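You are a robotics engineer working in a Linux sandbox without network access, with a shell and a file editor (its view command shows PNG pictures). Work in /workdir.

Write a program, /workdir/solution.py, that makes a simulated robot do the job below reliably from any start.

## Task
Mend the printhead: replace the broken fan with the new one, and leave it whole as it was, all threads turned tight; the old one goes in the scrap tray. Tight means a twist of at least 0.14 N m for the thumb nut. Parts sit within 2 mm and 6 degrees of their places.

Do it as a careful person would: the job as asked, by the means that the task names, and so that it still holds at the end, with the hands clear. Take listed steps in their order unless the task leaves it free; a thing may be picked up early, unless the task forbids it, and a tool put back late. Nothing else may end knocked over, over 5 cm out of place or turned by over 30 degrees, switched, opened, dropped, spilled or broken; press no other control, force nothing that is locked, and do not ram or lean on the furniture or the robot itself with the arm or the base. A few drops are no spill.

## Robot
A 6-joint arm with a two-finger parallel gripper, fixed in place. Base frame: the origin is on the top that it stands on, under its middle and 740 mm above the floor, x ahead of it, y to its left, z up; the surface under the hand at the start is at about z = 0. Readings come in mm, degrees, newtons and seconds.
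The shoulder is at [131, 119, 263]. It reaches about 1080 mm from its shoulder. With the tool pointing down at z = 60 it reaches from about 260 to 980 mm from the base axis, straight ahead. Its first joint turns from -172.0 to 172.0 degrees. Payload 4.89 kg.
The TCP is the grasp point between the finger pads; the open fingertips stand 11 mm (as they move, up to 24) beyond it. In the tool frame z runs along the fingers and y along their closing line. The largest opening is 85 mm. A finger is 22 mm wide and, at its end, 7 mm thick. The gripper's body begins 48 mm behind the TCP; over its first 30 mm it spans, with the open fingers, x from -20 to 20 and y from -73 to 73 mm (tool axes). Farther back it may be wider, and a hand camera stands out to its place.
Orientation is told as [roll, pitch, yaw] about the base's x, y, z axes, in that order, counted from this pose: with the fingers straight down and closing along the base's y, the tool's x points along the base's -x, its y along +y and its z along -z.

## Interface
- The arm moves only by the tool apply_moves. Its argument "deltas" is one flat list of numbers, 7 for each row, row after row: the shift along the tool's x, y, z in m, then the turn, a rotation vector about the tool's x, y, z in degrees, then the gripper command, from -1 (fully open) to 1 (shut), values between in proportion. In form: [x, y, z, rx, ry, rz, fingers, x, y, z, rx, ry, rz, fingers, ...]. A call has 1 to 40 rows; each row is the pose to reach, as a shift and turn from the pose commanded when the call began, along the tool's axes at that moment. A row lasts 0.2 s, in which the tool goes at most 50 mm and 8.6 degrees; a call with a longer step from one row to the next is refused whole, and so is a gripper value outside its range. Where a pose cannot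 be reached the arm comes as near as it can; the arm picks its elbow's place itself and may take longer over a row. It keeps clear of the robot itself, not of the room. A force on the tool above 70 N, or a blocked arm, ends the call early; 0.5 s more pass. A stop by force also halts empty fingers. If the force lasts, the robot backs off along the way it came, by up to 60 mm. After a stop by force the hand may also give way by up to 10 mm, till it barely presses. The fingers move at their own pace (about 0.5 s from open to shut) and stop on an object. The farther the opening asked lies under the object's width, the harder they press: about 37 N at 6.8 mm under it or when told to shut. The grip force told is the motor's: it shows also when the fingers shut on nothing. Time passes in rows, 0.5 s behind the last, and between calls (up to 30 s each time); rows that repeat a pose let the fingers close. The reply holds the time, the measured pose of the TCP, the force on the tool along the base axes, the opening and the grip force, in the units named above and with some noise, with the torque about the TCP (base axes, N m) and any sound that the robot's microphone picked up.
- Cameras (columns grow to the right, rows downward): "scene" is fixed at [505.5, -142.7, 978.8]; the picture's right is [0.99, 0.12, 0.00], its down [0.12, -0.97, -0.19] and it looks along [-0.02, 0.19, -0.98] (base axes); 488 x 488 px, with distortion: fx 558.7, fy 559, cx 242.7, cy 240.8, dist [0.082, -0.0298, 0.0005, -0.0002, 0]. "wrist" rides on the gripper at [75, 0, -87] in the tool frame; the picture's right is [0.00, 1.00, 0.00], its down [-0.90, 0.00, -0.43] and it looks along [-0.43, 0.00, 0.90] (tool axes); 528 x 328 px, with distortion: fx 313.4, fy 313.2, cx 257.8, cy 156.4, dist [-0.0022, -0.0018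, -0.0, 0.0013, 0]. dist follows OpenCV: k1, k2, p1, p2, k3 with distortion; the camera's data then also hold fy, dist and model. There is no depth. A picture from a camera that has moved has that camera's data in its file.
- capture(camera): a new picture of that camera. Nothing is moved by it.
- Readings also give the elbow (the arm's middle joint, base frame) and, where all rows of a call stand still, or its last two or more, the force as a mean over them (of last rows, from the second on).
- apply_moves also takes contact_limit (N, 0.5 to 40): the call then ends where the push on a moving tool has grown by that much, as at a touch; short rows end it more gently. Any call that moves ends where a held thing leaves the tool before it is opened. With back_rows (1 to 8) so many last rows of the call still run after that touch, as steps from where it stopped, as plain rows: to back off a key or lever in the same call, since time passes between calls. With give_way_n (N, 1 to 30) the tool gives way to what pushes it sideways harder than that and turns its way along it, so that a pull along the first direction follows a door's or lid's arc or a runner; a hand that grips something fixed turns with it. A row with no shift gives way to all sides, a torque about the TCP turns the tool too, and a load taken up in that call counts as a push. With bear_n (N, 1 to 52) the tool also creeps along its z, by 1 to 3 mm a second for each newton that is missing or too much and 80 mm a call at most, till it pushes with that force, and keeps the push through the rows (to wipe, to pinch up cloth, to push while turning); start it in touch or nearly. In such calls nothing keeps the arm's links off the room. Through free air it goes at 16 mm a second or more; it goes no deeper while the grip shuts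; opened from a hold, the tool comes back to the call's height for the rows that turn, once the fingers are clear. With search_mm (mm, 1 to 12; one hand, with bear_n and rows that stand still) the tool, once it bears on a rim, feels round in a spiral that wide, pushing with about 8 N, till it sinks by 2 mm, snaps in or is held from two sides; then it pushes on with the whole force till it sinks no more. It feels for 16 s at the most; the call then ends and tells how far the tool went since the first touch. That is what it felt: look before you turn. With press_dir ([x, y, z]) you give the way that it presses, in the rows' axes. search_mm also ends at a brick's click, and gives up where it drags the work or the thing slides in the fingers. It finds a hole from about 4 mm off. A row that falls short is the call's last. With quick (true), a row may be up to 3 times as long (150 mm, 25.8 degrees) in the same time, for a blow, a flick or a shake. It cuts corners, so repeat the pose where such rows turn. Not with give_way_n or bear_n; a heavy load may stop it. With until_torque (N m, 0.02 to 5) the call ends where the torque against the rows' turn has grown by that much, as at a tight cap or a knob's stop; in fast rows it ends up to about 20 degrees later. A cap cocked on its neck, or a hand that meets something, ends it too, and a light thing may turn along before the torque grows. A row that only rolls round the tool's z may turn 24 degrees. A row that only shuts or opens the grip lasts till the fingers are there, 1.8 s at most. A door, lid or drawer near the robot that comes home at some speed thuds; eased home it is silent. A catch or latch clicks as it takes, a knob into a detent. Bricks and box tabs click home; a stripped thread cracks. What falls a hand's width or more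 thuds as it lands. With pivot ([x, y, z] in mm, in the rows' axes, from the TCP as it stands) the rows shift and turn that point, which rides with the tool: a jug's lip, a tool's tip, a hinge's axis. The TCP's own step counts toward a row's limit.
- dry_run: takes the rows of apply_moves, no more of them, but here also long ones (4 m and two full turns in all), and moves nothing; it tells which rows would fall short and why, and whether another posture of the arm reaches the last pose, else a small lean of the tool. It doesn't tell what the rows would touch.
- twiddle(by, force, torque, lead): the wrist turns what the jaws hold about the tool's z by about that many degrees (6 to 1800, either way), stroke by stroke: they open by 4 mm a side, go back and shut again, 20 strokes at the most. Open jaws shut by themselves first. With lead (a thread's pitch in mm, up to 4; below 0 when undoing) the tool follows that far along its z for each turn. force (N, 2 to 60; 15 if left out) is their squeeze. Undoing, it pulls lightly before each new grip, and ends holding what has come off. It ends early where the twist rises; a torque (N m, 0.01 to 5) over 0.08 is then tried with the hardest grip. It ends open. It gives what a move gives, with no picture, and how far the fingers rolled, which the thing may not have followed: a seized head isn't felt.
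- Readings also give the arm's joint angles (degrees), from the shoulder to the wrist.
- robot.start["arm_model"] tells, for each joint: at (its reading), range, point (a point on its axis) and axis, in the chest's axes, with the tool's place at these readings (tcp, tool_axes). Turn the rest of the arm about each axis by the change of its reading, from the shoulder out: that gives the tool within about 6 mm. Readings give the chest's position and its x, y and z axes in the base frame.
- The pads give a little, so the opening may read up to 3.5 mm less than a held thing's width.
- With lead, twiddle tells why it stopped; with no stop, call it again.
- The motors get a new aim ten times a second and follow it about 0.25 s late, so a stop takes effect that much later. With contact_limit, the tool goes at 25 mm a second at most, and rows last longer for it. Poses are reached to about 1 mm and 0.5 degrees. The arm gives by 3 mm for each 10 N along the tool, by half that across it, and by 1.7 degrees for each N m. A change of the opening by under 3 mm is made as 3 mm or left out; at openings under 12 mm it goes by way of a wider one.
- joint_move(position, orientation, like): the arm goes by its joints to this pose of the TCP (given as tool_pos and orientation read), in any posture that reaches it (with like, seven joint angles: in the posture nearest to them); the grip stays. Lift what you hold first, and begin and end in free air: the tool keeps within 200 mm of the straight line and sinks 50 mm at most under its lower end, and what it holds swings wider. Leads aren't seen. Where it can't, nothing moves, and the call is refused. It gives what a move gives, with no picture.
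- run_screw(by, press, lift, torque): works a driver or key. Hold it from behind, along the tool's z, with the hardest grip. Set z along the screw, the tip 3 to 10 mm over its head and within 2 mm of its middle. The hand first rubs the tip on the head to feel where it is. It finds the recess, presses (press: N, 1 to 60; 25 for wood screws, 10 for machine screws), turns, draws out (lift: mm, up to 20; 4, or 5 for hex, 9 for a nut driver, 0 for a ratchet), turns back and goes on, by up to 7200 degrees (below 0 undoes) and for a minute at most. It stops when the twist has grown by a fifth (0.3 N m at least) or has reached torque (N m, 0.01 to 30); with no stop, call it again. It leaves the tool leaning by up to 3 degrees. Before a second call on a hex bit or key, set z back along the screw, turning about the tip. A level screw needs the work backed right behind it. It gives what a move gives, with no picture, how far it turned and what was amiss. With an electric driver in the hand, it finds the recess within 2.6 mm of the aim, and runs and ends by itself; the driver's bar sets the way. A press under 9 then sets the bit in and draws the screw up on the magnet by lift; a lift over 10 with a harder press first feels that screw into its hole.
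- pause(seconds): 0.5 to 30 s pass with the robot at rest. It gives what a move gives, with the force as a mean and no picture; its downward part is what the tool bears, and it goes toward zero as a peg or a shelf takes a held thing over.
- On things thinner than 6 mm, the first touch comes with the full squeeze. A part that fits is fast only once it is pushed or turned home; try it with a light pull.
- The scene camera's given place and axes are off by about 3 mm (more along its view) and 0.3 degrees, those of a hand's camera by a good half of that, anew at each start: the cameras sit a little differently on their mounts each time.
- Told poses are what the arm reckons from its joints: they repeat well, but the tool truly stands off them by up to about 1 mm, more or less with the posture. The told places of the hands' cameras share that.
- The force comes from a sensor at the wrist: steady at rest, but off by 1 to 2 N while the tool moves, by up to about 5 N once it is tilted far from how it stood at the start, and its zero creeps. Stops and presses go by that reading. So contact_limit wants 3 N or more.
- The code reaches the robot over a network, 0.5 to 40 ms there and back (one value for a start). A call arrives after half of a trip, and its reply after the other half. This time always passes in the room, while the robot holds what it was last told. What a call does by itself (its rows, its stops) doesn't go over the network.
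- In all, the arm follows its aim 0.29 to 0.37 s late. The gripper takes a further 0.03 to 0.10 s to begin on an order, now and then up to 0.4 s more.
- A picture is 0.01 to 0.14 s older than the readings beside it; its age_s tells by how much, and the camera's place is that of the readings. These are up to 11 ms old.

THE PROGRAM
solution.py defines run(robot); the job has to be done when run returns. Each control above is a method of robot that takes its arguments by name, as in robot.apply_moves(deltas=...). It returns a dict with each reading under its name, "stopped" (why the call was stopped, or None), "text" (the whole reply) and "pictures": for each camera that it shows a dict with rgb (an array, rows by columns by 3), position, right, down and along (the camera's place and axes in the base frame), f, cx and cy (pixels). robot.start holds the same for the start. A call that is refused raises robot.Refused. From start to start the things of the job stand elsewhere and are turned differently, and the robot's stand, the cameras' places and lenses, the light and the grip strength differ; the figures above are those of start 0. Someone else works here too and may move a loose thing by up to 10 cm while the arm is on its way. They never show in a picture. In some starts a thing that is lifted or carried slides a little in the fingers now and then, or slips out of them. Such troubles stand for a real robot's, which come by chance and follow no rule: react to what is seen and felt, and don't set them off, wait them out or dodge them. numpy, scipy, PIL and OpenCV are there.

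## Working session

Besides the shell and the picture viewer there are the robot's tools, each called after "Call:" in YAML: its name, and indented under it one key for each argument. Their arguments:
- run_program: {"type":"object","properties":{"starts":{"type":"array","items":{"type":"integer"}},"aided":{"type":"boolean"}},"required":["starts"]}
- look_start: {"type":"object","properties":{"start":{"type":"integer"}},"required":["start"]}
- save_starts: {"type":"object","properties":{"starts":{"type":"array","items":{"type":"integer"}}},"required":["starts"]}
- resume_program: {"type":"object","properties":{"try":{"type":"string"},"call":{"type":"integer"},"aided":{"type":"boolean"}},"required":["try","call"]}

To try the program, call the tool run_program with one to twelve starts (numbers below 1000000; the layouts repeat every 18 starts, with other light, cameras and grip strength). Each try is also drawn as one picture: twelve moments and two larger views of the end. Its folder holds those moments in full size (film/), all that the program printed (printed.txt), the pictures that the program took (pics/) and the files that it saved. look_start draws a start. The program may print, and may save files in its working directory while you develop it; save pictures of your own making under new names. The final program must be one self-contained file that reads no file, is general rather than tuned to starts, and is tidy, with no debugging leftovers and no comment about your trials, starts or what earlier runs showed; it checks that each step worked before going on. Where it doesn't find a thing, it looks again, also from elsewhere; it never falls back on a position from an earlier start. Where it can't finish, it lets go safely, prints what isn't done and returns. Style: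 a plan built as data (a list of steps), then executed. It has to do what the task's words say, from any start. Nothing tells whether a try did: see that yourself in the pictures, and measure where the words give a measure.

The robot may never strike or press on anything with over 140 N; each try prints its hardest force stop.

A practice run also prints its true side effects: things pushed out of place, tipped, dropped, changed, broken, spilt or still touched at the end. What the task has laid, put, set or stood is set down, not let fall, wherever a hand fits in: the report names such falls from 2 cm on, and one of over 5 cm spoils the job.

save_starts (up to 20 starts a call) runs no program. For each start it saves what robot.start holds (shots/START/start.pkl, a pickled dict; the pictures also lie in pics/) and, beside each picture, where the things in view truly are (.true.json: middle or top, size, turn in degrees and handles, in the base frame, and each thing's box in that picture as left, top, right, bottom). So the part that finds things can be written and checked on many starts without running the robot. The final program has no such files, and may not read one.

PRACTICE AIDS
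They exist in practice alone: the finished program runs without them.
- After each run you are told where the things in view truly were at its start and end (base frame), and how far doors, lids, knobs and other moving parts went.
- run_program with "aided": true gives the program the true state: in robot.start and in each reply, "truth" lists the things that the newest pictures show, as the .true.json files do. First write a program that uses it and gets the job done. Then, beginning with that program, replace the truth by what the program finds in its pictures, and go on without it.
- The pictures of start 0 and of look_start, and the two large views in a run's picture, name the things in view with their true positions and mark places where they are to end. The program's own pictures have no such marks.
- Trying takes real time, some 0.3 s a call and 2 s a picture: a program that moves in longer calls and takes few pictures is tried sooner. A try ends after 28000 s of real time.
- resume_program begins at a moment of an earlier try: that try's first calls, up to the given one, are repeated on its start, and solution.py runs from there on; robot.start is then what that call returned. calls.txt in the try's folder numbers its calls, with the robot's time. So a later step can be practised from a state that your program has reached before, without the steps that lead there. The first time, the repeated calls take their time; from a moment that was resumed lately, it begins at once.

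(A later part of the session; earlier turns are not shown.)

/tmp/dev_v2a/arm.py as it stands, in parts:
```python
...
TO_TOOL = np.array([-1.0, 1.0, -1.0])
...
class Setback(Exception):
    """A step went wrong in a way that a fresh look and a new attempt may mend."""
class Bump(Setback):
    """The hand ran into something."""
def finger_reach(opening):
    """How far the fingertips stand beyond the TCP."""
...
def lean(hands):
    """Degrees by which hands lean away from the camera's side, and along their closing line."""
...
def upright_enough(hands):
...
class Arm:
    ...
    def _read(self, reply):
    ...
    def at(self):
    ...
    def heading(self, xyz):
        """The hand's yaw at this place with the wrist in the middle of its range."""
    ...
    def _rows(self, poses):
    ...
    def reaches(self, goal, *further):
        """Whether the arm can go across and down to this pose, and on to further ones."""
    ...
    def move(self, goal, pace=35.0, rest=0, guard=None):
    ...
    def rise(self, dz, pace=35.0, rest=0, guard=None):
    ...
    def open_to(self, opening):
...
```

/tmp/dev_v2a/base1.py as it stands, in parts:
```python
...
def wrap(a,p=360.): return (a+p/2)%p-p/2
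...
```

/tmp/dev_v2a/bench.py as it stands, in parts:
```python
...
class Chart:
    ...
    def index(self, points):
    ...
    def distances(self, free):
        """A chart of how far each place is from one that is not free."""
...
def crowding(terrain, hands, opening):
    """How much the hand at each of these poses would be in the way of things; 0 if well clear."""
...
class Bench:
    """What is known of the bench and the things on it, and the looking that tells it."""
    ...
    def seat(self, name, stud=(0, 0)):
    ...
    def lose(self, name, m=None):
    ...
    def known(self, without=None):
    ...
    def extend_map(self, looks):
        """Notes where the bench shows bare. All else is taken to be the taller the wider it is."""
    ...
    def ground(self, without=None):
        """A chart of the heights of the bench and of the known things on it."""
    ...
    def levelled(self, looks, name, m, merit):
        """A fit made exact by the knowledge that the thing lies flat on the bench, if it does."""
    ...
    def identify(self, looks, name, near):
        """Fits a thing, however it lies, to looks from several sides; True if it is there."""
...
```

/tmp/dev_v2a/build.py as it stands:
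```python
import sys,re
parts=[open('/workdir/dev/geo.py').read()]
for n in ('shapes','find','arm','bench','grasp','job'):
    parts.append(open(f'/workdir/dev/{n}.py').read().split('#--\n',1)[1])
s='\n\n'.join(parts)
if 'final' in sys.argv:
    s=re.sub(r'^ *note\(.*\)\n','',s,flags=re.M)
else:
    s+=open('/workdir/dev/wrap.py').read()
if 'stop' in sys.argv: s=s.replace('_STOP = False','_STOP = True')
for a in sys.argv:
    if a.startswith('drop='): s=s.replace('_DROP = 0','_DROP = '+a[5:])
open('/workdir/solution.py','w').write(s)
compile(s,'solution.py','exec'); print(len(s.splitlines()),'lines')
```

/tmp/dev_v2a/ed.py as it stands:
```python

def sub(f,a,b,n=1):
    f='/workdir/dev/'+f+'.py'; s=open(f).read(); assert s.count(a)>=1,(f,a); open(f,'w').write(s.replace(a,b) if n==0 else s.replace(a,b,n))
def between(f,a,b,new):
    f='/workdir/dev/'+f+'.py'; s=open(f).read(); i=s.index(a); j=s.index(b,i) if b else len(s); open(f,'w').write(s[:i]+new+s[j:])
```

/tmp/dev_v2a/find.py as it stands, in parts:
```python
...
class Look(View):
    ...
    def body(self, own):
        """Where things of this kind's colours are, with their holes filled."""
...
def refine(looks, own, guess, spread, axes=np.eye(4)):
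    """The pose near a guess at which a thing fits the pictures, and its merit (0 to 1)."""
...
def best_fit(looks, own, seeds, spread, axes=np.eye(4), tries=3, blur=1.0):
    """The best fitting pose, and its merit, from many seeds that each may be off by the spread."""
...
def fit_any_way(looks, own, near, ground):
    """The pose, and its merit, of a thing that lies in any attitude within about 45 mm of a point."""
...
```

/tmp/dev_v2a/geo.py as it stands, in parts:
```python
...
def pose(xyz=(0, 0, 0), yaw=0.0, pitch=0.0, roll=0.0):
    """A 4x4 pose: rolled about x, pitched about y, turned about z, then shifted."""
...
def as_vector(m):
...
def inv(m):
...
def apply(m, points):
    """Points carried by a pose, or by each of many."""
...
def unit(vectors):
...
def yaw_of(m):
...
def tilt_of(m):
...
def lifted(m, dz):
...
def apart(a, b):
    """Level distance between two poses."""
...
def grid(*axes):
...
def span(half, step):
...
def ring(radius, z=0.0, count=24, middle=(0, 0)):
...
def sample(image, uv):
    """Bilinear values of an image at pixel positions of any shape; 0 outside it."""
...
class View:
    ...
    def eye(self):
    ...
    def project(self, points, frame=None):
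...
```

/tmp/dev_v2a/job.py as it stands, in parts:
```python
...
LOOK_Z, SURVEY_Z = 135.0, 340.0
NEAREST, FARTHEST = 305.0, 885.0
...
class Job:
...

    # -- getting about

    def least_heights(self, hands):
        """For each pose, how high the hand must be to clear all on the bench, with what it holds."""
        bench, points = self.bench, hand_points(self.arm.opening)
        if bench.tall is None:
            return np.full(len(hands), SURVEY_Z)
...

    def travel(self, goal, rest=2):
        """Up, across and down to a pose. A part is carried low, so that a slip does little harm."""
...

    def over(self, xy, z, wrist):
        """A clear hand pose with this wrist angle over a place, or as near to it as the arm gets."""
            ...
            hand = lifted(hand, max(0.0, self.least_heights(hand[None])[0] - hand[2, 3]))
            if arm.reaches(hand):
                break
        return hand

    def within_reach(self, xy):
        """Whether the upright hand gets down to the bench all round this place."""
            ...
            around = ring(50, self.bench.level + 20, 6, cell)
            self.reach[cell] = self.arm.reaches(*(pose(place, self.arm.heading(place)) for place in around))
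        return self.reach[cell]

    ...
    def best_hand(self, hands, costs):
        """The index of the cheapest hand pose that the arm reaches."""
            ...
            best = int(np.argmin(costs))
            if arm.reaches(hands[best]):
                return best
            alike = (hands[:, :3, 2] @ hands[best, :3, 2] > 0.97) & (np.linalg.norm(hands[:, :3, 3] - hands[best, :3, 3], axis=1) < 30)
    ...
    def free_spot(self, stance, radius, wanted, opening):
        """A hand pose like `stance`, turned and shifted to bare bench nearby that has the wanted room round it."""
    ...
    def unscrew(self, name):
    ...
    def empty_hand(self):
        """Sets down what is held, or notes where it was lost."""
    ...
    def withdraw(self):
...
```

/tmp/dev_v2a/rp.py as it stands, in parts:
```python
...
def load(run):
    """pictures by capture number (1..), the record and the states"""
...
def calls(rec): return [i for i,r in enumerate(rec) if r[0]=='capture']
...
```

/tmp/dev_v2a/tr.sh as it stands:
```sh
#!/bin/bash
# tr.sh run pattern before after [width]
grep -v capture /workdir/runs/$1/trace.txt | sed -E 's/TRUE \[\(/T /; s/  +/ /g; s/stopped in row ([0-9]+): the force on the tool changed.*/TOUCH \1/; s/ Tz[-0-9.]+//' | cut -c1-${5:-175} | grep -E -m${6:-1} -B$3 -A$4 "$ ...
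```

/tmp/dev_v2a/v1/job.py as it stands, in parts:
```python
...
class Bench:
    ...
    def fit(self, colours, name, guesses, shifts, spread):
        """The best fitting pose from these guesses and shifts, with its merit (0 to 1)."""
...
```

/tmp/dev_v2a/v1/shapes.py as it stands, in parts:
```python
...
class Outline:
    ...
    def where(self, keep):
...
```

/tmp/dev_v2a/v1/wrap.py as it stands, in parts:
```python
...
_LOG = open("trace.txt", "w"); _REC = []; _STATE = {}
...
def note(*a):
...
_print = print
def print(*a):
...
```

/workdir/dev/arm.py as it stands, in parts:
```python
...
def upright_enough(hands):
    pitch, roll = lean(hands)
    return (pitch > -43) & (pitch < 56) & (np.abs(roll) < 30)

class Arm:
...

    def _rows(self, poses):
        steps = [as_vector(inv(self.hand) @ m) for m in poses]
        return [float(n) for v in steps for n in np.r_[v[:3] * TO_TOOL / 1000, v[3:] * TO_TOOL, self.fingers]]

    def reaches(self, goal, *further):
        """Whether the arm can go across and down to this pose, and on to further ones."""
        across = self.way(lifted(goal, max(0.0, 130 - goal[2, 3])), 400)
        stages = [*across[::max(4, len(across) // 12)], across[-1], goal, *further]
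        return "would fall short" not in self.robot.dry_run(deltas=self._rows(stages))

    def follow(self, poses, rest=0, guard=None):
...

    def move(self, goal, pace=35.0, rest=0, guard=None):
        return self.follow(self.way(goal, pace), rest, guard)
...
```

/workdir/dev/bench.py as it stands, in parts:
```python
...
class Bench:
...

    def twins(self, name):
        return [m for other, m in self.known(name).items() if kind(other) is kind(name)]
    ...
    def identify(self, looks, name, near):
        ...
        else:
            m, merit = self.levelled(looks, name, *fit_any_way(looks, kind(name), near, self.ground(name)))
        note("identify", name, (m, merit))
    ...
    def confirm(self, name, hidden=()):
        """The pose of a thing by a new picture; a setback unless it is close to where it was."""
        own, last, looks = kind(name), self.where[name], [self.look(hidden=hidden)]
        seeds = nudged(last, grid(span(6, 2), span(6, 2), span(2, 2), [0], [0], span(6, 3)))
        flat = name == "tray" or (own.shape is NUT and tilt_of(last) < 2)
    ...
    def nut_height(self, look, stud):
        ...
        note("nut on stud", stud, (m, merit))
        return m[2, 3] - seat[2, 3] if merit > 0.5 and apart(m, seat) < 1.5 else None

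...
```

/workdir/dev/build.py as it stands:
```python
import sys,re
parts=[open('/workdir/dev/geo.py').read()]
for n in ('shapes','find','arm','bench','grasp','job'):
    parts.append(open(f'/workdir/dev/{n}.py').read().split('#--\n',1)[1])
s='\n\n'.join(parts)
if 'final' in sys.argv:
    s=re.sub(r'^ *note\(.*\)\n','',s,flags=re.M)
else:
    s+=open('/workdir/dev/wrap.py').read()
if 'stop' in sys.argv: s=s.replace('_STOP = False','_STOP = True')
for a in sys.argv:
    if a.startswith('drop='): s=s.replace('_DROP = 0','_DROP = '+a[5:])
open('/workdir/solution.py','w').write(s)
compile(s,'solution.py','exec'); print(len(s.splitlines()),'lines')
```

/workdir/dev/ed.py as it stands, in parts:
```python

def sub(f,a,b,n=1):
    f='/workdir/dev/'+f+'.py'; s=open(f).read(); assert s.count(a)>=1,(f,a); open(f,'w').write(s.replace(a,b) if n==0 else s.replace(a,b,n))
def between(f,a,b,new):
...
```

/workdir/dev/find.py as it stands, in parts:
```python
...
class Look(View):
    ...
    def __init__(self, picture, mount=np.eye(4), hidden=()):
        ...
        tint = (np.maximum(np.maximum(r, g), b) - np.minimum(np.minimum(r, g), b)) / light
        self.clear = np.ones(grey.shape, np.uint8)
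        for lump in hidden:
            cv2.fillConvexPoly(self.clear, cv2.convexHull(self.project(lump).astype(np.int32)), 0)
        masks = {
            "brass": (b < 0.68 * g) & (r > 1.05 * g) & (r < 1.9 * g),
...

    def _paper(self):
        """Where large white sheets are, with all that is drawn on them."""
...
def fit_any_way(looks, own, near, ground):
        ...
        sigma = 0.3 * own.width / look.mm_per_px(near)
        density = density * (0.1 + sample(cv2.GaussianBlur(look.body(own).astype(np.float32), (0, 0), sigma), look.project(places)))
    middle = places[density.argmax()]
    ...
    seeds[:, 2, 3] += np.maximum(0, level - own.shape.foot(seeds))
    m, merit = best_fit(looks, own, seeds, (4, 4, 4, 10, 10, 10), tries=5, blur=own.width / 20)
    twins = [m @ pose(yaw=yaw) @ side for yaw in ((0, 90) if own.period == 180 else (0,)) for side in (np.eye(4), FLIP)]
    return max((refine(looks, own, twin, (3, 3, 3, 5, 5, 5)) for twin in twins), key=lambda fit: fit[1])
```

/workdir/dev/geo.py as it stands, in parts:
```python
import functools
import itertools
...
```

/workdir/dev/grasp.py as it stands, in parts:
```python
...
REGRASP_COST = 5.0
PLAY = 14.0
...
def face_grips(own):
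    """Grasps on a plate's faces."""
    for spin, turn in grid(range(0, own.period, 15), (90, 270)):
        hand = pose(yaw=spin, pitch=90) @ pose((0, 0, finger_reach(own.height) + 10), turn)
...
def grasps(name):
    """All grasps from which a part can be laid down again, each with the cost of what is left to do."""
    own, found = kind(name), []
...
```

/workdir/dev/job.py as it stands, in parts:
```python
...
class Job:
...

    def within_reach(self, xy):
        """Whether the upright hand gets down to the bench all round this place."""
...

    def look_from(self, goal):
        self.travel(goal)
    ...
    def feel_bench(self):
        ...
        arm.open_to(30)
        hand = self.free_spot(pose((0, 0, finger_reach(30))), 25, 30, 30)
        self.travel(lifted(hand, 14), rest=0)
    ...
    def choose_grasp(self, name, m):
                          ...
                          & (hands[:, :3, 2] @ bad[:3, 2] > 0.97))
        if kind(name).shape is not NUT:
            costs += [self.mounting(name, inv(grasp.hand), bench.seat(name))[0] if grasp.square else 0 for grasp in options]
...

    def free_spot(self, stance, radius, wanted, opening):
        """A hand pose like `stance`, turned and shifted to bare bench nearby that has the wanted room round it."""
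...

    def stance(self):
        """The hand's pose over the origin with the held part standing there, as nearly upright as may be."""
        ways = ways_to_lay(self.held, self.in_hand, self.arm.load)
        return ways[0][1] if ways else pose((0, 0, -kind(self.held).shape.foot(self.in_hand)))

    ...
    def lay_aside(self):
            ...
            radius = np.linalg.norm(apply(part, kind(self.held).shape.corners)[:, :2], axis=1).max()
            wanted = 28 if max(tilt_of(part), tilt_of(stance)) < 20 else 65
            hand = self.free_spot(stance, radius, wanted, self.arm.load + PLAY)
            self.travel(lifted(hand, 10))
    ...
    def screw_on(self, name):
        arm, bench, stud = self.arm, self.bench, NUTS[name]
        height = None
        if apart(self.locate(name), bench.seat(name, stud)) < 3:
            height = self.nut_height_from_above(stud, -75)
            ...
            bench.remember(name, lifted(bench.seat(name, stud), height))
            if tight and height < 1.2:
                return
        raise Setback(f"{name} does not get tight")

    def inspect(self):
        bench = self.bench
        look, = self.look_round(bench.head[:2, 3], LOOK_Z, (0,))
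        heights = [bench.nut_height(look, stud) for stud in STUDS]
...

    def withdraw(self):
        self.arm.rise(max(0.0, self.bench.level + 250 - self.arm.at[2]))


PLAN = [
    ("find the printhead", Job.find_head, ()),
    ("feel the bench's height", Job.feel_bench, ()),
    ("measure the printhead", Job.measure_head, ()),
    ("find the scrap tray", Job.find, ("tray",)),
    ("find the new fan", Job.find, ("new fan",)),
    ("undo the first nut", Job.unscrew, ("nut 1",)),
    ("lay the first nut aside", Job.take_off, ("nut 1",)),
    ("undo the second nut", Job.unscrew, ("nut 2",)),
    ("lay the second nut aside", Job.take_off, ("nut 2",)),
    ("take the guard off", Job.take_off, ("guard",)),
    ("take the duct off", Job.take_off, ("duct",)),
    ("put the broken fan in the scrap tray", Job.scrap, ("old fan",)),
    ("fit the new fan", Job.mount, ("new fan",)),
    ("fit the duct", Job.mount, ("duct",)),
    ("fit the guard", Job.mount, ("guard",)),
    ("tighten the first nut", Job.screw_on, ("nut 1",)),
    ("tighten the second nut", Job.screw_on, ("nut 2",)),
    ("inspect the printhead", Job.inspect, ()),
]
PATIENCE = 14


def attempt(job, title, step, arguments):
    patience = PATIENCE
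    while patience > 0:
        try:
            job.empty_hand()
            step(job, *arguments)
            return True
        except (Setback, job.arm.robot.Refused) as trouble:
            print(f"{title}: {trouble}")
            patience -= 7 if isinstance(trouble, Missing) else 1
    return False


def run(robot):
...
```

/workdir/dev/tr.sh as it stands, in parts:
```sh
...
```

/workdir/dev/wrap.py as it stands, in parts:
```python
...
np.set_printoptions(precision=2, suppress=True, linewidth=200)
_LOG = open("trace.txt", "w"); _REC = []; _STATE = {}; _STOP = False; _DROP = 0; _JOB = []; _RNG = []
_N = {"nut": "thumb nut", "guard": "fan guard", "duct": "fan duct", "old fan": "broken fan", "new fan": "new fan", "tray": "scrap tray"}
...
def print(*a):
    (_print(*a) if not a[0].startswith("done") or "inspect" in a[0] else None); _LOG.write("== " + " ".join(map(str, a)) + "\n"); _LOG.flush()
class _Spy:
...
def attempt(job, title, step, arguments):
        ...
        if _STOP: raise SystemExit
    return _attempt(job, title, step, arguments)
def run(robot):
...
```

```bash
cd /workdir/dev; sed -i 's/grid(range(0, own.period, 15), (90, 270))/grid(range(0, own.period, 10), (90, 270))/' grasp.py; python3 a.py | tail -9; cat > b.py <<'E'
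from rp import *
# attitudes with no grasp at all
rng=np.random.default_rng(0)
for name in ('nut 1','guard','duct','new fan'):
    Hs=np.array([g.hand for g in grasps(name)]); none=0
    for R in Rotation.random(400,1).as_matrix():
        m=np.eye(4); m[:3,:3]=R
        none+=not upright_enough(m@Hs).any()
    print(name,none/400)
E
python3 b.py
```

```text
  from 0,90: [c8.4 w50 pick 50/-0 lay -40/-0 -> tilt 0] square(0.7)
duct 308 0.18
  from 180,0: [c12.9 w54 pick -40/0 lay 50/0 -> tilt 90] [c7.8 w54 pick -40/0 lay 50/0 -> tilt 0] square(0.5)
  from -90,0: [c7.8 w54 pick -40/0 lay 50/0 -> tilt 0] square(0.5)
  from 0,90: [c16.5 w14 pick 50/-0 lay -40/0 -> tilt 90] [c7.8 w54 pick -40/0 lay 50/0 -> tilt 0] square(0.5)
  from 0,-90: [c16.5 w14 pick 50/-0 lay -40/-0 -> tilt 90] [c7.8 w54 pick -40/0 lay 50/0 -> tilt 0] square(0.5)
new fan 880 0.11
  from 180,0: [c12.7 w50 pick 50/0 lay -40/0 -> tilt 90] [c7.7 w50 pick -40/0 lay 50/0 -> tilt 0] square(0.4)
  from 90,0: [c7.7 w50 pick -40/0 lay 50/0 -> tilt 0] square(0.4)
nut 1 0.0
guard 0.0325
duct 0.285
new fan 0.0325
```

```bash
cd /workdir/dev; cat > p1.py <<'E'
from ed import *
between('grasp','''    """All grasps from which''',None,'''    """All grasps of a part, each with the cost of what is then left to do."""
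    own, found = kind(name), []
    for grasp in itertools.chain(side_grips(own), () if own.shape is NUT else face_grips(own)):
        ways = ways_to_lay(name, inv(grasp.hand), grasp.width)
        cost = grasp.cost + (0 if grasp.square else REGRASP_COST + (ways[0][0] if ways else 4 * REGRASP_COST))
        found += [grasp._replace(hand=pose(yaw=turn) @ grasp.hand, cost=cost) for turn in range(0, 360, own.period)]
    return found
''')
sub('arm','(np.abs(roll) < 30)','(np.abs(roll) < 47)')
# fitting
between('find','    twins = [m @ pose(yaw=yaw)',None,'''    if own.shape is NUT:
        attitudes = [pose(yaw=yaw, pitch=pitch) for pitch in (0, 42, 90, 180) for yaw in range(0, 360, 30 if pitch % 180 else 360)]
        twins = [m] + [pose((m @ own.middle)[:3, 3]) @ attitude @ inv(own.middle) for attitude in attitudes]
    else:
        twins = [m @ pose(yaw=yaw) @ side for yaw in ((0, 90) if own.period == 180 else (0,)) for side in (np.eye(4), FLIP)]
    fits = [refine(looks, own, twin, (3, 3, 3, 6, 6, 6)) for twin in twins]
    return max(((m, merit * (0.6 if own.shape.foot(m) < level - 2.5 else 1)) for m, merit in fits), key=lambda fit: fit[1])
''')
sub('find','''    m, merit = best_fit(looks, own, seeds, (4, 4, 4, 10, 10, 10), tries=5, blur=own.width / 20)''','''    m, _ = best_fit(looks, own, seeds, (4, 4, 4, 10, 10, 10), tries=5, blur=own.width / 20)''')
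sub('find','''        self.clear = np.ones(grey.shape, np.uint8)
        for lump in hidden:
            cv2.fillConvexPoly(self.clear, cv2.convexHull(self.project(lump).astype(np.int32)), 0)
''','''        self.clear = self._blotted(np.ones(grey.shape, np.uint8), hidden)
''')
sub('find','''    def _paper(self):''','''    def _blotted(self, mask, lumps):
        for lump in lumps:
            cv2.fillConvexPoly(mask, cv2.convexHull(self.project(lump).astype(np.int32)), 0)
        return mask

    def behind(self, lumps):
        """The same look without what these convex lumps hide."""
        look = copy.copy(self)
        look.clear = self._blotted(self.clear.copy(), lumps)
        return look

    def _paper(self):''')
sub('geo','import functools','import copy\nimport functools')
sub('find','''        density = density * (0.1 + sample(cv2.GaussianBlur(look.body(own).astype(np.float32), (0, 0), sigma), look.project(places)))''',
'''        body = np.where(look.clear, look.body(own), 0.3).astype(np.float32)
        density = density * (0.1 + sample(cv2.GaussianBlur(body, (0, 0), sigma), look.project(places)))''')
sub('bench','''    def twins(self, name):''','''    def cover(self, name, z):
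        """The lumps of the other known parts that lie wholly above this height."""
        lumps = [apply(m, lump) for other, m in self.known(name).items() for lump in kind(other).shape.lumps]
        return [lump for lump in lumps if lump[:, 2].min() > z]

    def twins(self, name):''')
sub('bench','''            m, merit = self.levelled(looks, name, *fit_any_way(''','''            looks = [look.behind(self.cover(name, near[2] + kind(name).width / 2 + 8)) for look in looks]
            m, merit = self.levelled(looks, name, *fit_any_way(''')
sub('bench','''        own, last, looks = kind(name), self.where[name], [self.look(hidden=hidden)]
''','''        own, last = kind(name), self.where[name]
        looks = [self.look(hidden=[*hidden, *self.cover(name, apply(last, own.shape.corners)[:, 2].max() + 5)])]
''')
sub('bench','''        return m[2, 3] - seat[2, 3] if merit > 0.5 and apart(m, seat) < 1.5 else None''','''        height = m[2, 3] - seat[2, 3]
        return height if merit > 0.5 and apart(m, seat) < 1.5 and height > -2.5 else None''')
E
python3 p1.py; python3 b.py; python3 a.py | cut -c1-150; cat > c.py <<'E'
from rp import *
import time
for run,step,cases in (('017_start25','tighten the first nut',(((124,125,126),(540,-250,15)),((131,132,133),(544,-246,15)))),('017_start19','tighten the first nut',(((0,),(504,242,8)),))):
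  fs,rec,st=load(run); s=st[step]
  b=Bench(None,None); b.head=s['head']; b.where=dict(s['where']); b.mount=s['mount']; b.extend_map([])
  builtins.note=lambda *a:print(a[2][0][:3,3],tilt_of(a[2][0]),a[2][1])
  for ns,c in cases:
    if ns==(0,): ns=[calls(rec).index(k-1)+1 for k in (565,568,571)]
    t=time.time(); b.lose('nut 1'); b.identify([look(fs,rec,n,b.mount) for n in ns],'nut 1',np.array(c,float)+(2,2,0)); print(c,time.time()-t)
E
python3 c.py
```

```text
nut 1 0.0
guard 0.0
duct 0.0
new fan 0.0
nut 1 9936 0.45
  from 0,0: square(0.0)
  from 42,0: square(1.1)
  from 90,0: [c7.3 w22 pick -40/0 lay 50/0 -> tilt 0] square(0.0)
  from 180,0: [c14.8 w22 pick -40/0 lay 50/-0 -> tilt 90] [c7.3 w22 pick -40/-0 lay 50/0 -> tilt 0] square(0.0)
guard 736 0.19
  from 180,0: square(0.7)
  from 90,0: [c8.4 w50 pick 50/0 lay -40/0 -> tilt 0] square(0.7)
  from 0,90: [c8.4 w50 pick 50/-0 lay -40/-0 -> tilt 0] square(0.7)
duct 456 0.2
  from 180,0: [c12.9 w54 pick -40/0 lay 50/0 -> tilt 90] [c7.8 w54 pick -40/0 lay 50/0 -> tilt 0] square(0.5)
  from -90,0: [c7.8 w54 pick -40/0 lay 50/0 -> tilt 0] square(0.5)
  from 0,90: [c16.5 w14 pick 50/-0 lay -40/0 -> tilt 90] [c7.8 w54 pick -40/0 lay 50/0 -> tilt 0] square(0.5)
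  from 0,-90: [c16.5 w14 pick 50/-0 lay -40/-0 -> tilt 90] [c7.8 w54 pick -40/0 lay 50/0 -> tilt 0] square(0.5)
new fan 880 0.12
  from 180,0: [c12.7 w50 pick 50/0 lay -40/0 -> tilt 90] [c7.7 w50 pick -40/0 lay 50/0 -> tilt 0] square(0.4)
  from 90,0: [c7.7 w50 pick -40/0 lay 50/0 -> tilt 0] square(0.4)
[ 539.79 -251.18   15.6 ] 42.03311982626774 0.8754134178161621
(540, -250, 15) 1.6594324111938477
[ 543.56 -247.17   15.6 ] 42.08172206377894 0.9154210090637207
(544, -246, 15) 1.5660464763641357
[503.52 242.63   6.95] 179.29952751216842 0.7292783260345459
(504, 242, 8) 1.586327075958252
```

```bash
cd /workdir/dev; cat > p1.py <<'E'
from ed import *
between('find','    fits = [refine(looks, own, twin, (3, 3, 3, 6, 6, 6))',None,'''
    def likelihood(fit):
        corners = apply(fit[0], own.shape.corners)
        depth = ground.at(corners) - corners[:, 2]
        sunk = corners[:, 2].min() < level - 2.5 or np.mean((depth > 2.5) & (depth < 9)) > 0.2
        return fit[1] * (0.7 if sunk else 1)

    return max((refine(looks, own, twin, (3, 3, 3, 6, 6, 6)) for twin in twins), key=likelihood)
''')

# ---- arm
between('arm','    def reaches(self','    def move(','''    def swing(self, goal):
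        """Poses that swing the hand about the robot's pillar till it bears as the goal does."""
        angle, axis = wrap(self.heading(goal[:3, 3]) - self.heading(self.at)), pose((*self.pillar, 0))
        return [axis @ pose(yaw=part) @ inv(axis) @ self.hand for part in np.linspace(0, angle, math.ceil(abs(angle) / 2) + 1)[1:]]

    def can_follow(self, way, *further):
        """Whether the arm gets along a way and on to some further poses."""
        stages = [*way[::len(way) // 25 + 1], way[-1], *further]
        return "would fall short" not in self.robot.dry_run(deltas=self._rows(stages))

    def follow(self, poses, rest=0, guard=None):
        """Runs through poses. With a guard (N) it stops at a touch and returns False."""
        poses = list(poses) + [poses[-1]] * rest
        limits = {"contact_limit": guard} if guard else {}
        while poses:
            turned = np.cumsum([np.linalg.norm(as_vector(inv(a) @ b)[3:]) for a, b in zip([self.hand] + poses, poses[:40])])
            batch, poses = poses[:int((turned < 170).sum())], poses[int((turned < 170).sum()):]
            reply = self.robot.apply_moves(deltas=self._rows(batch), **limits)
            self._read(reply)
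            if self.stopped and guard:
                return False
            if self.stopped:
                raise Bump("the hand met something on its way")
            miss = as_vector(inv(self.hand) @ batch[-1])
            if "out of reach" in reply["text"] and (np.linalg.norm(miss[:3]) > 6 or np.linalg.norm(miss[3:]) > 4):
                raise Setback("the arm fell short of a pose")
        return True

''')

# ---- job
between('job','    def travel(self','    def over(','''    def clear_way(self, goal, floor, detour=()):
        """Poses up, along a detour and across to over the goal, as low as the floor and the bench's things allow."""
        arm = self.arm
        lead = [arm.hand, *detour]
        way = np.array([*lead, *arm.way(lifted(goal, arm.at[2] - goal[2, 3]), self.pace, lead[-1])])
        least = ndimage.maximum_filter1d(np.maximum(self.least_heights(way), floor), 3)
        least[:len(lead)] = np.maximum(least[:len(lead)], arm.at[2])
        least[-1] = max(least[-1], goal[2, 3])
        steps = np.arange(len(way))
        way[:, 2, 3] = (least - 25 * np.abs(steps - steps[:, None])).max(1)
        return np.array([*arm.way(way[0], 25), *way])

    def way_to(self, goal, *further):
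        """The plainest way to over a pose by which the arm gets there and on to further ones, or None."""
        arm, bench = self.arm, self.bench
        floor = max(min(arm.at[2], goal[2, 3]), bench.level + LOOK_Z * (self.held is None))
        choices = [(floor, ()), (floor, arm.swing(goal))]
        if bench.tall is not None:
            home = pose((*bench.head[:2, 3], arm.at[2]), arm.heading(bench.head[:2, 3]) - arm.joints[6])
            choices += [(bench.level, ()), (bench.level, arm.way(home, self.pace))]
        ways = (self.clear_way(goal, *choice) for choice in choices)
        return next((way for way in ways if arm.can_follow(way, goal, *further)), None)

    def travel(self, goal, rest=2):
        """Up, across and down to a pose. A part is carried low, so that a slip does little harm."""
        arm, bench = self.arm, self.bench
        way = self.way_to(goal)
        if way is None:
            raise Setback("no way leads there")
        doubtful = max(self.least_heights(goal[None])[0] - goal[2, 3], 35 * (goal[2, 3] < bench.level + LOOK_Z - 5))
        gently = np.clip(doubtful, 0, way[-1, 2, 3] - goal[2, 3])
        try:
            arm.follow([*way, *arm.way(lifted(goal, gently), 25, way[-1])], rest)
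            if np.linalg.norm(arm.force) > 15:
                raise Bump("the hand leans on something")
        except Bump:
            bench.bumps.append(arm.at)
            arm.rise(30)
            raise
        if gently > 1 and not arm.move(goal, pace=5, rest=rest, guard=6):
            arm.rise(15)
            raise Setback("the hand met something on its way down")

    @contextlib.contextmanager
    def trying(self, hand):
        """Should what is done at this hand pose go wrong, such poses are shunned from then on."""
        try:
            yield
        except Setback as setback:
            self.shunned += [] if isinstance(setback, Lost) else [hand]
            raise

    def shun(self, hands, near):
        """The cost of each hand pose for being like one that went wrong."""
        return sum((np.linalg.norm(hands[:, :3, 3] - bad[:3, 3], axis=1) < near) & (hands[:, :3, 2] @ bad[:3, 2] > 0.96)
                   & (np.abs(hands[:, :3, 1] @ bad[:3, 1]) > 0.9) for bad in self.shunned)

''')
sub('job','''    # -- getting about
''','''    # -- getting about

    @property
    def pace(self):
        return 30 if self.held is None else 10
''')
sub('geo','import copy','import contextlib\nimport copy')
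sub('job','            if arm.reaches(hand):\n                break','            if self.way_to(hand) is not None:\n                break')
sub('job','''            self.reach[cell] = self.arm.reaches(*(pose(place, self.arm.heading(place)) for place in around))''',
'''            hands = [pose(place, self.arm.heading(place)) for place in around]
            self.reach[cell] = self.way_to(hands[0], *hands[1:]) is not None''')
sub('job','''            if arm.reaches(hands[best]):
                return best''','''            back = hands[best] @ pose((0, 0, 40))
            if self.way_to(back, hands[best], back, lifted(back, max(10, self.bench.level + LOOK_Z - back[2, 3]))) is not None:
                return best''')
E
python3 p1.py; python3 c.py; grep -n "bad_spots\|bad_grasps" job.py
```

```text
[ 539.79 -251.18   15.6 ] 42.03311982626774 0.8754134178161621
(540, -250, 15) 1.5982325077056885
[ 543.56 -247.17   15.6 ] 42.08172206377894 0.9154210090637207
(544, -246, 15) 1.4897081851959229
[503.52 242.63   6.95] 179.29952751216842 0.7292783260345459
(504, 242, 8) 1.5269131660461426
22:        self.survey, self.bad_spots, self.bad_grasps = [], [], []
191:            self.bad_spots.append(hand)
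250:        for bad in self.bad_grasps:
278:            self.bad_grasps.append(hand)
290:            self.bad_grasps.append(hand)
333:        for bad in self.bad_spots:
378:            self.bad_spots.append(hand)
```

```bash
cd /workdir/dev; cat > p1.py <<'E'
from ed import *
between('job','    @contextlib.contextmanager','    def over(','')
sub('geo','import contextlib\n','')
sub('job','self.survey, self.bad_spots, self.bad_grasps = [], [], []','self.survey, self.mishaps = [], []')
sub('job','self.bad_spots','self.mishaps',0)
sub('job','self.bad_grasps','self.mishaps',0)
between('job','    def travel(self','    def over(','''    def travel(self, goal, rest=2):
        """Up, across and down to a pose. Until it is reached, the pose counts as a mishap, to be shunned."""
        arm, bench = self.arm, self.bench
        self.mishaps.append(goal)
        way = self.way_to(goal)
        if way is None:
            raise Setback("no way leads there")
        doubtful = max(self.least_heights(goal[None])[0] - goal[2, 3], 35 * (goal[2, 3] < bench.level + LOOK_Z - 5))
        gently = np.clip(doubtful, 0, way[-1, 2, 3] - goal[2, 3])
        try:
            arm.follow([*way, *arm.way(lifted(goal, gently), 25, way[-1])], rest)
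            if np.linalg.norm(arm.force) > 15:
                raise Bump("the hand leans on something")
        except Bump:
            bench.bumps.append(arm.at)
            arm.rise(30)
            raise
        if gently > 1 and not arm.move(goal, pace=5, rest=rest, guard=6):
            arm.rise(15)
            raise Setback("the hand met something on its way down")
        self.mishaps.pop()

''')
sub('job','''        """The plainest way to over a pose by which the arm gets there and on to further ones, or None."""''',
'''        """The plainest way by which the arm gets to a pose and on to further ones, or None.

        A part is carried low, so that a slip does little harm.
        """''')
between('job','    def within_reach','    def look_from','''    def within_reach(self, xy, leaning):
        """Whether the hand gets down to the bench all round this place, if asked also leaning to either side."""
        cell = tuple(40 * np.round(xy / 40))
        if (cell, leaning) not in self.reach:
            arm, z = self.arm, self.bench.level + 40
            hands = [pose(place, arm.heading(place)) for place in ring(50, z - 20, 6, cell)]
            hands += [pose((*cell, z + 60), arm.heading(cell), roll=roll) for roll in (50, 0, -50) if leaning]
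            self.reach[cell, leaning] = self.way_to(*hands) is not None
        return self.reach[cell, leaning]

''')
between('job','''        for bad in self.mishaps:
            costs += 4''','''        if kind(name).shape is not NUT''','''        for mishap in self.mishaps:
            local = inv(mishap) @ hands
            costs += 4 * ((np.linalg.norm(local[:, :3, 3] * (1, 1, 0.2), axis=1) < 14)
                          & (np.abs(local[:, 1, 1]) > 0.9) & (local[:, 2, 2] > 0.97))
''')
between('job','    def free_spot','    def stance','''    def free_spot(self, stance, radius, opening, regrasp=False):
        """A hand pose like `stance`, turned and shifted to bare bench nearby; for a regrasp, with room to lean."""
        arm, bench = self.arm, self.bench
        terrain = bench.terrain(self.held)
        places = grid(span(320, 10), span(320, 10)) + bench.head[:2, 3]
        bare = bench.bare.at(places) - radius
        room = np.minimum(bare + 25, terrain.distances(terrain.values < bench.level + 1).at(places) - radius)
        reach = np.linalg.norm(places - arm.pillar, axis=1)
        wanted = 65 if regrasp or tilt_of(stance) > 20 else 28
        costs = np.linalg.norm(places - arm.at[:2], axis=1) / 60 + 5 * np.maximum(0, 1 - room / wanted)
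        costs += 50 * ((bare < 6) | (room < 8) | (reach < NEAREST) | (reach > FARTHEST - 15))
        costs += np.maximum(0, np.linalg.norm(places - bench.head[:2, 3], axis=1) + radius - 200) / 20
        for mishap in self.mishaps:
            costs += 10 * (np.linalg.norm(places - mishap[:2, 3], axis=1) < 50)
        order = np.argsort(costs)[:700]
        for leaning in (regrasp, False):
            nearest = list(itertools.islice((k for k in order if costs[k] < costs.min() + 10 + 90 * (not leaning)
                                             and self.within_reach(places[k], leaning)), 70))
            if nearest:
                break
        else:
            self.reach.clear()
            raise Setback("no free place is within reach")
        turns = span(165, 15)[1::2]
        hands = np.array([pose((*places[k], bench.level), yaw_of(arm.hand) + turn) @ stance for k in nearest for turn in turns])
        radial = np.abs((unit(hands[:, :2, 3] - arm.pillar) * hands[:, :2, 0]).sum(1))
        costs = np.add.outer(costs[nearest], np.abs(turns) / 150).ravel() + crowding(terrain, hands, opening) + 3 * regrasp * radial
        best = self.best_hand(hands, costs)
        note("spot", hands[best][:3, 3], float(costs[best]))
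        return hands[best]

''')
sub('job','finger_reach(30))), 25, 30, 30)','finger_reach(30))), 25, 30)')
sub('job','''            wanted = 28 if max(tilt_of(part), tilt_of(stance)) < 20 else 65
            hand = self.free_spot(stance, radius, wanted, self.arm.load + PLAY)''','''            hand = self.free_spot(stance, radius, self.arm.load + PLAY, regrasp=tilt_of(part) > 20)''')
sub('job','''        return ways[0][1] if ways else pose((0, 0, -kind(self.held).shape.foot(self.in_hand)))''',
'''        lowest = min(kind(self.held).shape.foot(self.in_hand), -finger_reach(self.arm.load))
        return ways[0][1] if ways else pose((0, 0, -lowest))''')
sub('job','''            if tight and height < 1.2:
                return
''','''            if tight and height < 1.2:
                return
            if tight and was_tight:
                self.unscrew(name)
                raise Setback(f"{name} has jammed above its seat")
            was_tight = tight
''')
sub('job','''        height = None
        if apart(self.locate''','''        height, was_tight = None, False
        if apart(self.locate''')
between('job','    def withdraw',None,'''    def withdraw(self):
        """Takes the hand clear; a part for which no place was found is set down right here."""
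        arm = self.arm
        if arm.load is not None:
            arm.rise(self.bench.level + 15 - arm.at[2], pace=3, guard=5)
            arm.open_to(arm.load + PLAY)
        arm.rise(max(0.0, self.bench.level + 250 - arm.at[2]))


PLAN = [
    ("find the printhead", Job.find_head, ()),
    ("feel the bench's height", Job.feel_bench, ()),
    ("measure the printhead", Job.measure_head, ()),
    ("find the scrap tray", Job.find, ("tray",)),
    ("find the new fan", Job.find, ("new fan",)),
    ("undo the first nut", Job.unscrew, ("nut 1",)),
    ("lay the first nut aside", Job.take_off, ("nut 1",)),
    ("undo the second nut", Job.unscrew, ("nut 2",)),
    ("lay the second nut aside", Job.take_off, ("nut 2",)),
    ("take the guard off", Job.take_off, ("guard",)),
    ("take the duct off", Job.take_off, ("duct",)),
    ("put the broken fan in the scrap tray", Job.scrap, ("old fan",)),
    ("fit the new fan", Job.mount, ("new fan",)),
    ("fit the duct", Job.mount, ("duct",)),
    ("fit the guard", Job.mount, ("guard",)),
    ("tighten the first nut", Job.screw_on, ("nut 1",)),
    ("tighten the second nut", Job.screw_on, ("nut 2",)),
    ("inspect the printhead", Job.inspect, ()),
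]
PATIENCE = 20


def attempt(job, title, step, arguments):
    """Tries a step, from an empty hand, until it works or patience runs out."""
    patience = PATIENCE
    while patience > 0:
        try:
            job.empty_hand()
            step(job, *arguments)
            return True
        except (Setback, job.arm.robot.Refused, ValueError) as trouble:
            print(f"{title}: {trouble}")
            patience -= 7 if isinstance(trouble, Missing) else 1
    return False


def run(robot):
    job = Job(robot)
    for number, (title, step, arguments) in enumerate(PLAN):
        if not attempt(job, title, step, arguments):
            print("Not done: " + "; ".join(entry[0] for entry in PLAN[number:]))
            break
        print(f"done: {title}")
    attempt(job, "empty the hand", Job.empty_hand, ())
    try:
        job.withdraw()
    except (Setback, robot.Refused) as trouble:
        print(f"Not done: withdraw the hand ({trouble})")
''')
sub('wrap','''    return _attempt(job, title, step, arguments)''','''    def logged(job, *a):
        try: return step(job, *a)
        except ValueError: _LOG.write(_tb.format_exc()); raise
    return _attempt(job, title, logged, arguments)''')
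E
python3 p1.py; python3 build.py drop=0.25
```

```text
1741 lines
```

Call:
run_program:
  starts: [20,19,23,25,29]
  aided: true

```text
start 20: the program ran to its end; ended at 277 s after 240 calls; force stops 0; side effects: none; picture: runs/018_start20/film.png
truly, at the start (base frame, mm): new fan middle [64.0, -517.0, 8.0], turned -40.0 degrees; fan duct middle [180.0, -469.0, 68.0], turned -90.0 degrees; fan guard middle [180.0, -460.0, 79.0], turned -90.0 degrees; thumb nut middle [200.0, -480.0, 91.0], turned -90.0 degrees; thumb nut middle [160.0, -440.0, 91.0], turned -90.0 degrees; broken fan middle [180.0, -460.0, 54.0], turned -90.0 degrees; scrap tray top [166.0, -688.0, 4.0], turned -6.0 degrees
truly, at the end (base frame, mm): new fan middle [64.0, -517.0, 8.0], turned -40.0 degrees; fan duct middle [180.0, -469.0, 68.0], turned -90.0 degrees; fan guard middle [180.0, -460.0, 79.0], turned -90.0 degrees; thumb nut middle [210.0, -570.0, 8.0], turned 61.0 degrees; thumb nut middle [160.0, -440.0, 91.0], turned -90.0 degrees; broken fan middle [180.0, -460.0, 54.0], turned -90.0 degrees; scrap tray top [166.0, -688.0, 4.0], turned -6.0 degrees; scrap tray middle [166.0, -688.0, 15.0], turned -6.0 degrees; leaflet middle [414.0, -479.0, 133.0], turned -99.0 degrees
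undo the second nut: no way leads there
undo the second nut: no way leads there
undo the second nut: no way leads there
undo the second nut: no way leads there
undo the second nut: no way leads there
undo the second nut: no way leads there
undo the second nut: no way leads there
undo the second nut: no way leads there
undo the second nut: no way leads there
undo the second nut: no way leads there
undo the second nut: no way leads there
undo the second nut: no way leads there
undo the second nut: no way leads there
undo the second nut: no way leads there
undo the second nut: no way leads there
undo the second nut: no way leads there
undo the second nut: no way leads there
undo the second nut: no way leads there
undo the second nut: no way leads there
undo the second nut: no way leads there
Not done: undo the second nut; lay the second nut aside; take the guard off; take the duct off; put the broken fan in the scrap tray; fit the new fan; fit the duct; fit the guard; tighten the first nut; tighten the second nut; inspect the printhead

start 19: the program ran to its end; ended at 82 s after 166 calls; force stops 0; side effects: none; picture: runs/018_start19/film.png
truly, at the start (base frame, mm): new fan middle [373.0, 279.0, 8.0], turned -33.0 degrees; fan duct middle [420.0, 130.0, 68.0], turned 0.0 degrees; fan guard middle [410.0, 130.0, 79.0], turned 0.0 degrees; thumb nut middle [430.0, 150.0, 91.0], turned 0.0 degrees; thumb nut middle [390.0, 110.0, 91.0], turned 0.0 degrees; broken fan middle [410.0, 130.0, 54.0], turned 0.0 degrees; scrap tray top [632.0, 158.0, 4.0], turned 70.0 degrees; scrap tray middle [632.0, 158.0, 15.0], turned 70.0 degrees; leaflet middle [482.0, 446.0, 133.0], turned 5.0 degrees
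truly, at the end (base frame, mm): new fan middle [373.0, 279.0, 8.0], turned -33.0 degrees; fan duct middle [420.0, 130.0, 68.0], turned 0.0 degrees; fan guard middle [410.0, 130.0, 79.0], turned 0.0 degrees; thumb nut middle [430.0, 150.0, 91.0], turned 0.0 degrees; thumb nut middle [390.0, 110.0, 91.0], turned 0.0 degrees; broken fan middle [410.0, 130.0, 54.0], turned 0.0 degrees; scrap tray top [632.0, 158.0, 4.0], turned 70.0 degrees; leaflet middle [482.0, 446.0, 133.0], turned 5.0 degrees; scrap tray middle [632.0, 158.0, 15.0], turned 70.0 degrees
undo the first nut: no way leads there
undo the first nut: no way leads there
undo the first nut: no way leads there
undo the first nut: no way leads there
undo the first nut: no way leads there
undo the first nut: no way leads there
undo the first nut: no way leads there
undo the first nut: no way leads there
undo the first nut: no way leads there
undo the first nut: no way leads there
undo the first nut: no way leads there
undo the first nut: no way leads there
undo the first nut: no way leads there
undo the first nut: no way leads there
undo the first nut: no way leads there
undo the first nut: no way leads there
undo the first nut: no way leads there
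undo the first nut: no way leads there
undo the first nut: no way leads there
undo the first nut: no way leads there
Not done: undo the first nut; lay the first nut aside; undo the second nut; lay the second nut aside; take the guard off; take the duct off; put the broken fan in the scrap tray; fit the new fan; fit the duct; fit the guard; tighten the first nut; tighten the second nut; inspect the printhead

start 23: the program ran to its end; ended at 78 s after 207 calls; force stops 0; side effects: none; picture: runs/018_start23/film.png
truly, at the start (base frame, mm): new fan middle [165.0, -540.0, 8.0], turned -83.0 degrees; fan duct middle [180.0, -420.0, 68.0], turned -90.0 degrees; fan guard middle [180.0, -410.0, 79.0], turned -90.0 degrees; thumb nut middle [200.0, -430.0, 91.0], turned -90.0 degrees; thumb nut middle [160.0, -390.0, 91.0], turned -90.0 degrees; broken fan middle [180.0, -410.0, 54.0], turned -90.0 degrees; scrap tray top [185.0, -670.0, 4.0], turned -90.0 degrees; leaflet middle [479.0, -449.0, 133.0], turned -84.0 degrees; scrap tray middle [185.0, -670.0, 15.0], turned -90.0 degrees
truly, at the end (base frame, mm): new fan middle [165.0, -540.0, 8.0], turned -83.0 degrees; fan duct middle [180.0, -420.0, 68.0], turned -90.0 degrees; fan guard middle [180.0, -410.0, 79.0], turned -90.0 degrees; thumb nut middle [200.0, -430.0, 91.0], turned -90.0 degrees; thumb nut middle [160.0, -390.0, 91.0], turned -90.0 degrees; broken fan middle [180.0, -410.0, 54.0], turned -90.0 degrees; scrap tray top [185.0, -670.0, 4.0], turned -90.0 degrees; scrap tray middle [185.0, -670.0, 15.0], turned -90.0 degrees; leaflet middle [479.0, -449.0, 133.0], turned -84.0 degrees
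undo the first nut: no way leads there
undo the first nut: no way leads there
undo the first nut: no way leads there
undo the first nut: no way leads there
undo the first nut: no way leads there
undo the first nut: no way leads there
undo the first nut: no way leads there
undo the first nut: no way leads there
undo the first nut: no way leads there
undo the first nut: no way leads there
undo the first nut: no way leads there
undo the first nut: no way leads there
undo the first nut: no way leads there
undo the first nut: no way leads there
undo the first nut: no way leads there
undo the first nut: no way leads there
undo the first nut: no way leads there
undo the first nut: no way leads there
undo the first nut: no way leads there
undo the first nut: no way leads there
Not done: undo the first nut; lay the first nut aside; undo the second nut; lay the second nut aside; take the guard off; take the duct off; put the broken fan in the scrap tray; fit the new fan; fit the duct; fit the guard; tighten the first nut; tighten the second nut; inspect the printhead

start 25: the program ran to its end; ended at 76 s after 160 calls; force stops 0; side effects: none; picture: runs/018_start25/film.png
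truly, at the start (base frame, mm): new fan middle [546.0, -333.0, 8.0], turned 45.0 degrees; fan duct middle [495.0, -240.0, 68.0], turned -45.0 degrees; fan guard middle [488.0, -233.0, 79.0], turned -45.0 degrees; thumb nut middle [516.0, -233.0, 91.0], turned -45.0 degrees; thumb nut middle [460.0, -233.0, 91.0], turned -45.0 degrees; broken fan middle [488.0, -233.0, 54.0], turned -45.0 degrees; scrap tray top [675.0, -414.0, 4.0], turned -45.0 degrees; thing middle [385.0, 286.0, 83.0], turned 135.0 degrees; leaflet middle [714.0, -145.0, 133.0], turned -49.0 degrees
truly, at the end (base frame, mm): new fan middle [546.0, -333.0, 8.0], turned 45.0 degrees; fan duct middle [495.0, -240.0, 68.0], turned -45.0 degrees; fan guard middle [488.0, -233.0, 79.0], turned -45.0 degrees; thumb nut middle [516.0, -233.0, 91.0], turned -45.0 degrees; thumb nut middle [460.0, -233.0, 91.0], turned -45.0 degrees; broken fan middle [488.0, -233.0, 54.0], turned -45.0 degrees; scrap tray top [675.0, -414.0, 4.0], turned -45.0 degrees; scrap tray middle [675.0, -414.0, 15.0], turned -45.0 degrees; leaflet middle [714.0, -145.0, 133.0], turned -49.0 degrees
undo the first nut: no way leads there
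undo the first nut: no way leads there
undo the first nut: no way leads there
undo the first nut: no way leads there
undo the first nut: no way leads there
undo the first nut: no way leads there
undo the first nut: no way leads there
undo the first nut: no way leads there
undo the first nut: no way leads there
undo the first nut: no way leads there
undo the first nut: no way leads there
undo the first nut: no way leads there
undo the first nut: no way leads there
undo the first nut: no way leads there
undo the first nut: no way leads there
undo the first nut: no way leads there
undo the first nut: no way leads there
undo the first nut: no way leads there
undo the first nut: no way leads there
undo the first nut: no way leads there
Not done: undo the first nut; lay the first nut aside; undo the second nut; lay the second nut aside; take the guard off; take the duct off; put the broken fan in the scrap tray; fit the new fan; fit the duct; fit the guard; tighten the first nut; tighten the second nut; inspect the printhead

start 29: the program ran to its end; ended at 273 s after 216 calls; force stops 0; side effects: none; picture: runs/018_start29/film.png
truly, at the start (base frame, mm): new fan middle [312.0, -306.0, 8.0], turned 84.0 degrees; fan duct middle [424.0, -240.0, 68.0], turned -45.0 degrees; fan guard middle [417.0, -233.0, 79.0], turned -45.0 degrees; thumb nut middle [445.0, -233.0, 91.0], turned -45.0 degrees; thumb nut middle [389.0, -233.0, 91.0], turned -45.0 degrees; broken fan middle [417.0, -233.0, 54.0], turned -45.0 degrees; scrap tray top [557.0, -392.0, 4.0], turned -99.0 degrees; scrap tray middle [557.0, -392.0, 15.0], turned -99.0 degrees
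truly, at the end (base frame, mm): new fan middle [312.0, -306.0, 8.0], turned 84.0 degrees; fan duct middle [424.0, -240.0, 68.0], turned -45.0 degrees; fan guard middle [417.0, -233.0, 79.0], turned -45.0 degrees; thumb nut middle [507.0, -183.0, 8.0], turned 70.0 degrees; thumb nut middle [389.0, -233.0, 91.0], turned -45.0 degrees; broken fan middle [417.0, -233.0, 54.0], turned -45.0 degrees; scrap tray top [557.0, -392.0, 4.0], turned -99.0 degrees; leaflet middle [624.0, 21.0, 133.0], turned -52.0 degrees; scrap tray middle [557.0, -392.0, 15.0], turned -99.0 degrees
undo the second nut: no way leads there
undo the second nut: no way leads there
undo the second nut: no way leads there
undo the second nut: no way leads there
undo the second nut: no way leads there
undo the second nut: no way leads there
undo the second nut: no way leads there
undo the second nut: no way leads there
undo the second nut: no way leads there
undo the second nut: no way leads there
undo the second nut: no way leads there
undo the second nut: no way leads there
undo the second nut: no way leads there
undo the second nut: no way leads there
undo the second nut: no way leads there
undo the second nut: no way leads there
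undo the second nut: no way leads there
undo the second nut: no way leads there
undo the second nut: no way leads there
undo the second nut: no way leads there
Not done: undo the second nut; lay the second nut aside; take the guard off; take the duct off; put the broken fan in the scrap tray; fit the new fan; fit the duct; fit the guard; tighten the first nut; tighten the second nut; inspect the printhead
```

```bash
cd /workdir; dev/tr.sh 018_start19 "no way" 7 0 260; grep -c " dry " runs/018_start*/trace.txt; python3 - <<'E'
import pickle,numpy as np
np.set_printoptions(precision=3,suppress=True,linewidth=200)
rec,st=pickle.load(open('runs/018_start19/rec.pkl','rb'))
k=st['undo the first nut']['call']
for n,kw,r in rec[k:k+3]:
    if n=='dry_run': print(np.reshape(kw['deltas'],(-1,7))[::2]); print(r['text']); break
E
```

```text
 # identify new fan [373. 279.94 7.35] yaw 56.8 tilt 0.0 merit 0.83 T [373.0, 279.0, 8.0], -33.0, 0)]
== done: find the new fan
85 apply [2] t78.2 [368.4, 275.1, 135.2] [0.2, -0.2, 142.9] F[0.1, 0.1, -0.2] w38.0 f0.0 j7 -120.1 
86 dry would fall short: row 13, 14, 15, 16, 17 (row 13: joint 6 at its end (1 is at the shoulder); short by 6.0 mm and 137.0 degrees; another post
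87 dry would fall short: row 18, 19, 20, 21 (row 18: joint 6 at its end (1 is at the shoulder); short by 1.0 mm and 133.0 degrees; another posture 
88 dry would fall short: row 13, 14, 15, 16, 17 (row 13: joint 6 at its end (1 is at the shoulder); short by 6.0 mm and 137.0 degrees; another post
89 dry would fall short: row 15, 16, 17, 18 (row 15: joint 6 at its end (1 is at the shoulder); short by 1.0 mm and 134.0 degrees; another posture 
== undo the first nut: no way leads there
runs/018_start19/trace.txt:88
runs/018_start20/trace.txt:122
runs/018_start23/trace.txt:128
runs/018_start25/trace.txt:80
runs/018_start29/trace.txt:100
[[  -0.      -0.      -0.       0.      -0.       0.       0.106]
 [   0.014    0.007   -0.       0.101   -0.057   23.933    0.106]
 [   0.032    0.016   -0.       0.217   -0.122   55.844    0.106]
 [   0.05     0.025   -0.       0.309   -0.179   87.755    0.106]
 [   0.069    0.035   -0.       0.369   -0.234  119.666    0.106]
 [   0.087    0.044   -0.       0.39    -0.296  151.577    0.106]
 [   0.105    0.053   -0.      -0.346    0.362 -176.511    0.106]
 [   0.124    0.062   -0.003   -0.172    0.333 -144.6      0.106]
 [   0.124    0.062   -0.003   -0.172    0.333 -144.6      0.106]]
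would fall short: row 13, 14, 15, 16, 17 (row 13: joint 6 at its end (1 is at the shoulder); short by 6.0 mm and 137.0 degrees; another posture of the arm reaches the last pose)
```

```bash
cd /workdir/dev; cat > p1.py <<'E'
from ed import *
between('arm','    def _rows(','    def swing','''    def _rows(self, poses):
        """The rows for some poses; their turns count on past half a turn."""
        rows, turn = [], np.zeros(3)
        for m in poses:
            shift, short = np.split(as_vector(inv(self.hand) @ m), 2)
            turn = min(short, short - 360 * unit(short), key=lambda option: np.linalg.norm(option - turn))
            rows += [*(shift * TO_TOOL / 1000), *(turn * TO_TOOL), self.fingers]
        return [float(number) for number in rows]

''')
sub('wrap','''(_print(*a) if not a[0].startswith("done") or "inspect" in a[0] else None);''','''(_print(a[0][:110]) if (not a[0].startswith("done") or "inspect" in a[0]) and _SEEN.count(a[0]) < 2 else None); _SEEN.append(a[0]);''')
sub('wrap','_RNG = []','_RNG = []; _SEEN = []')
E
python3 p1.py; python3 build.py drop=0.25
```

```text
1746 lines
```

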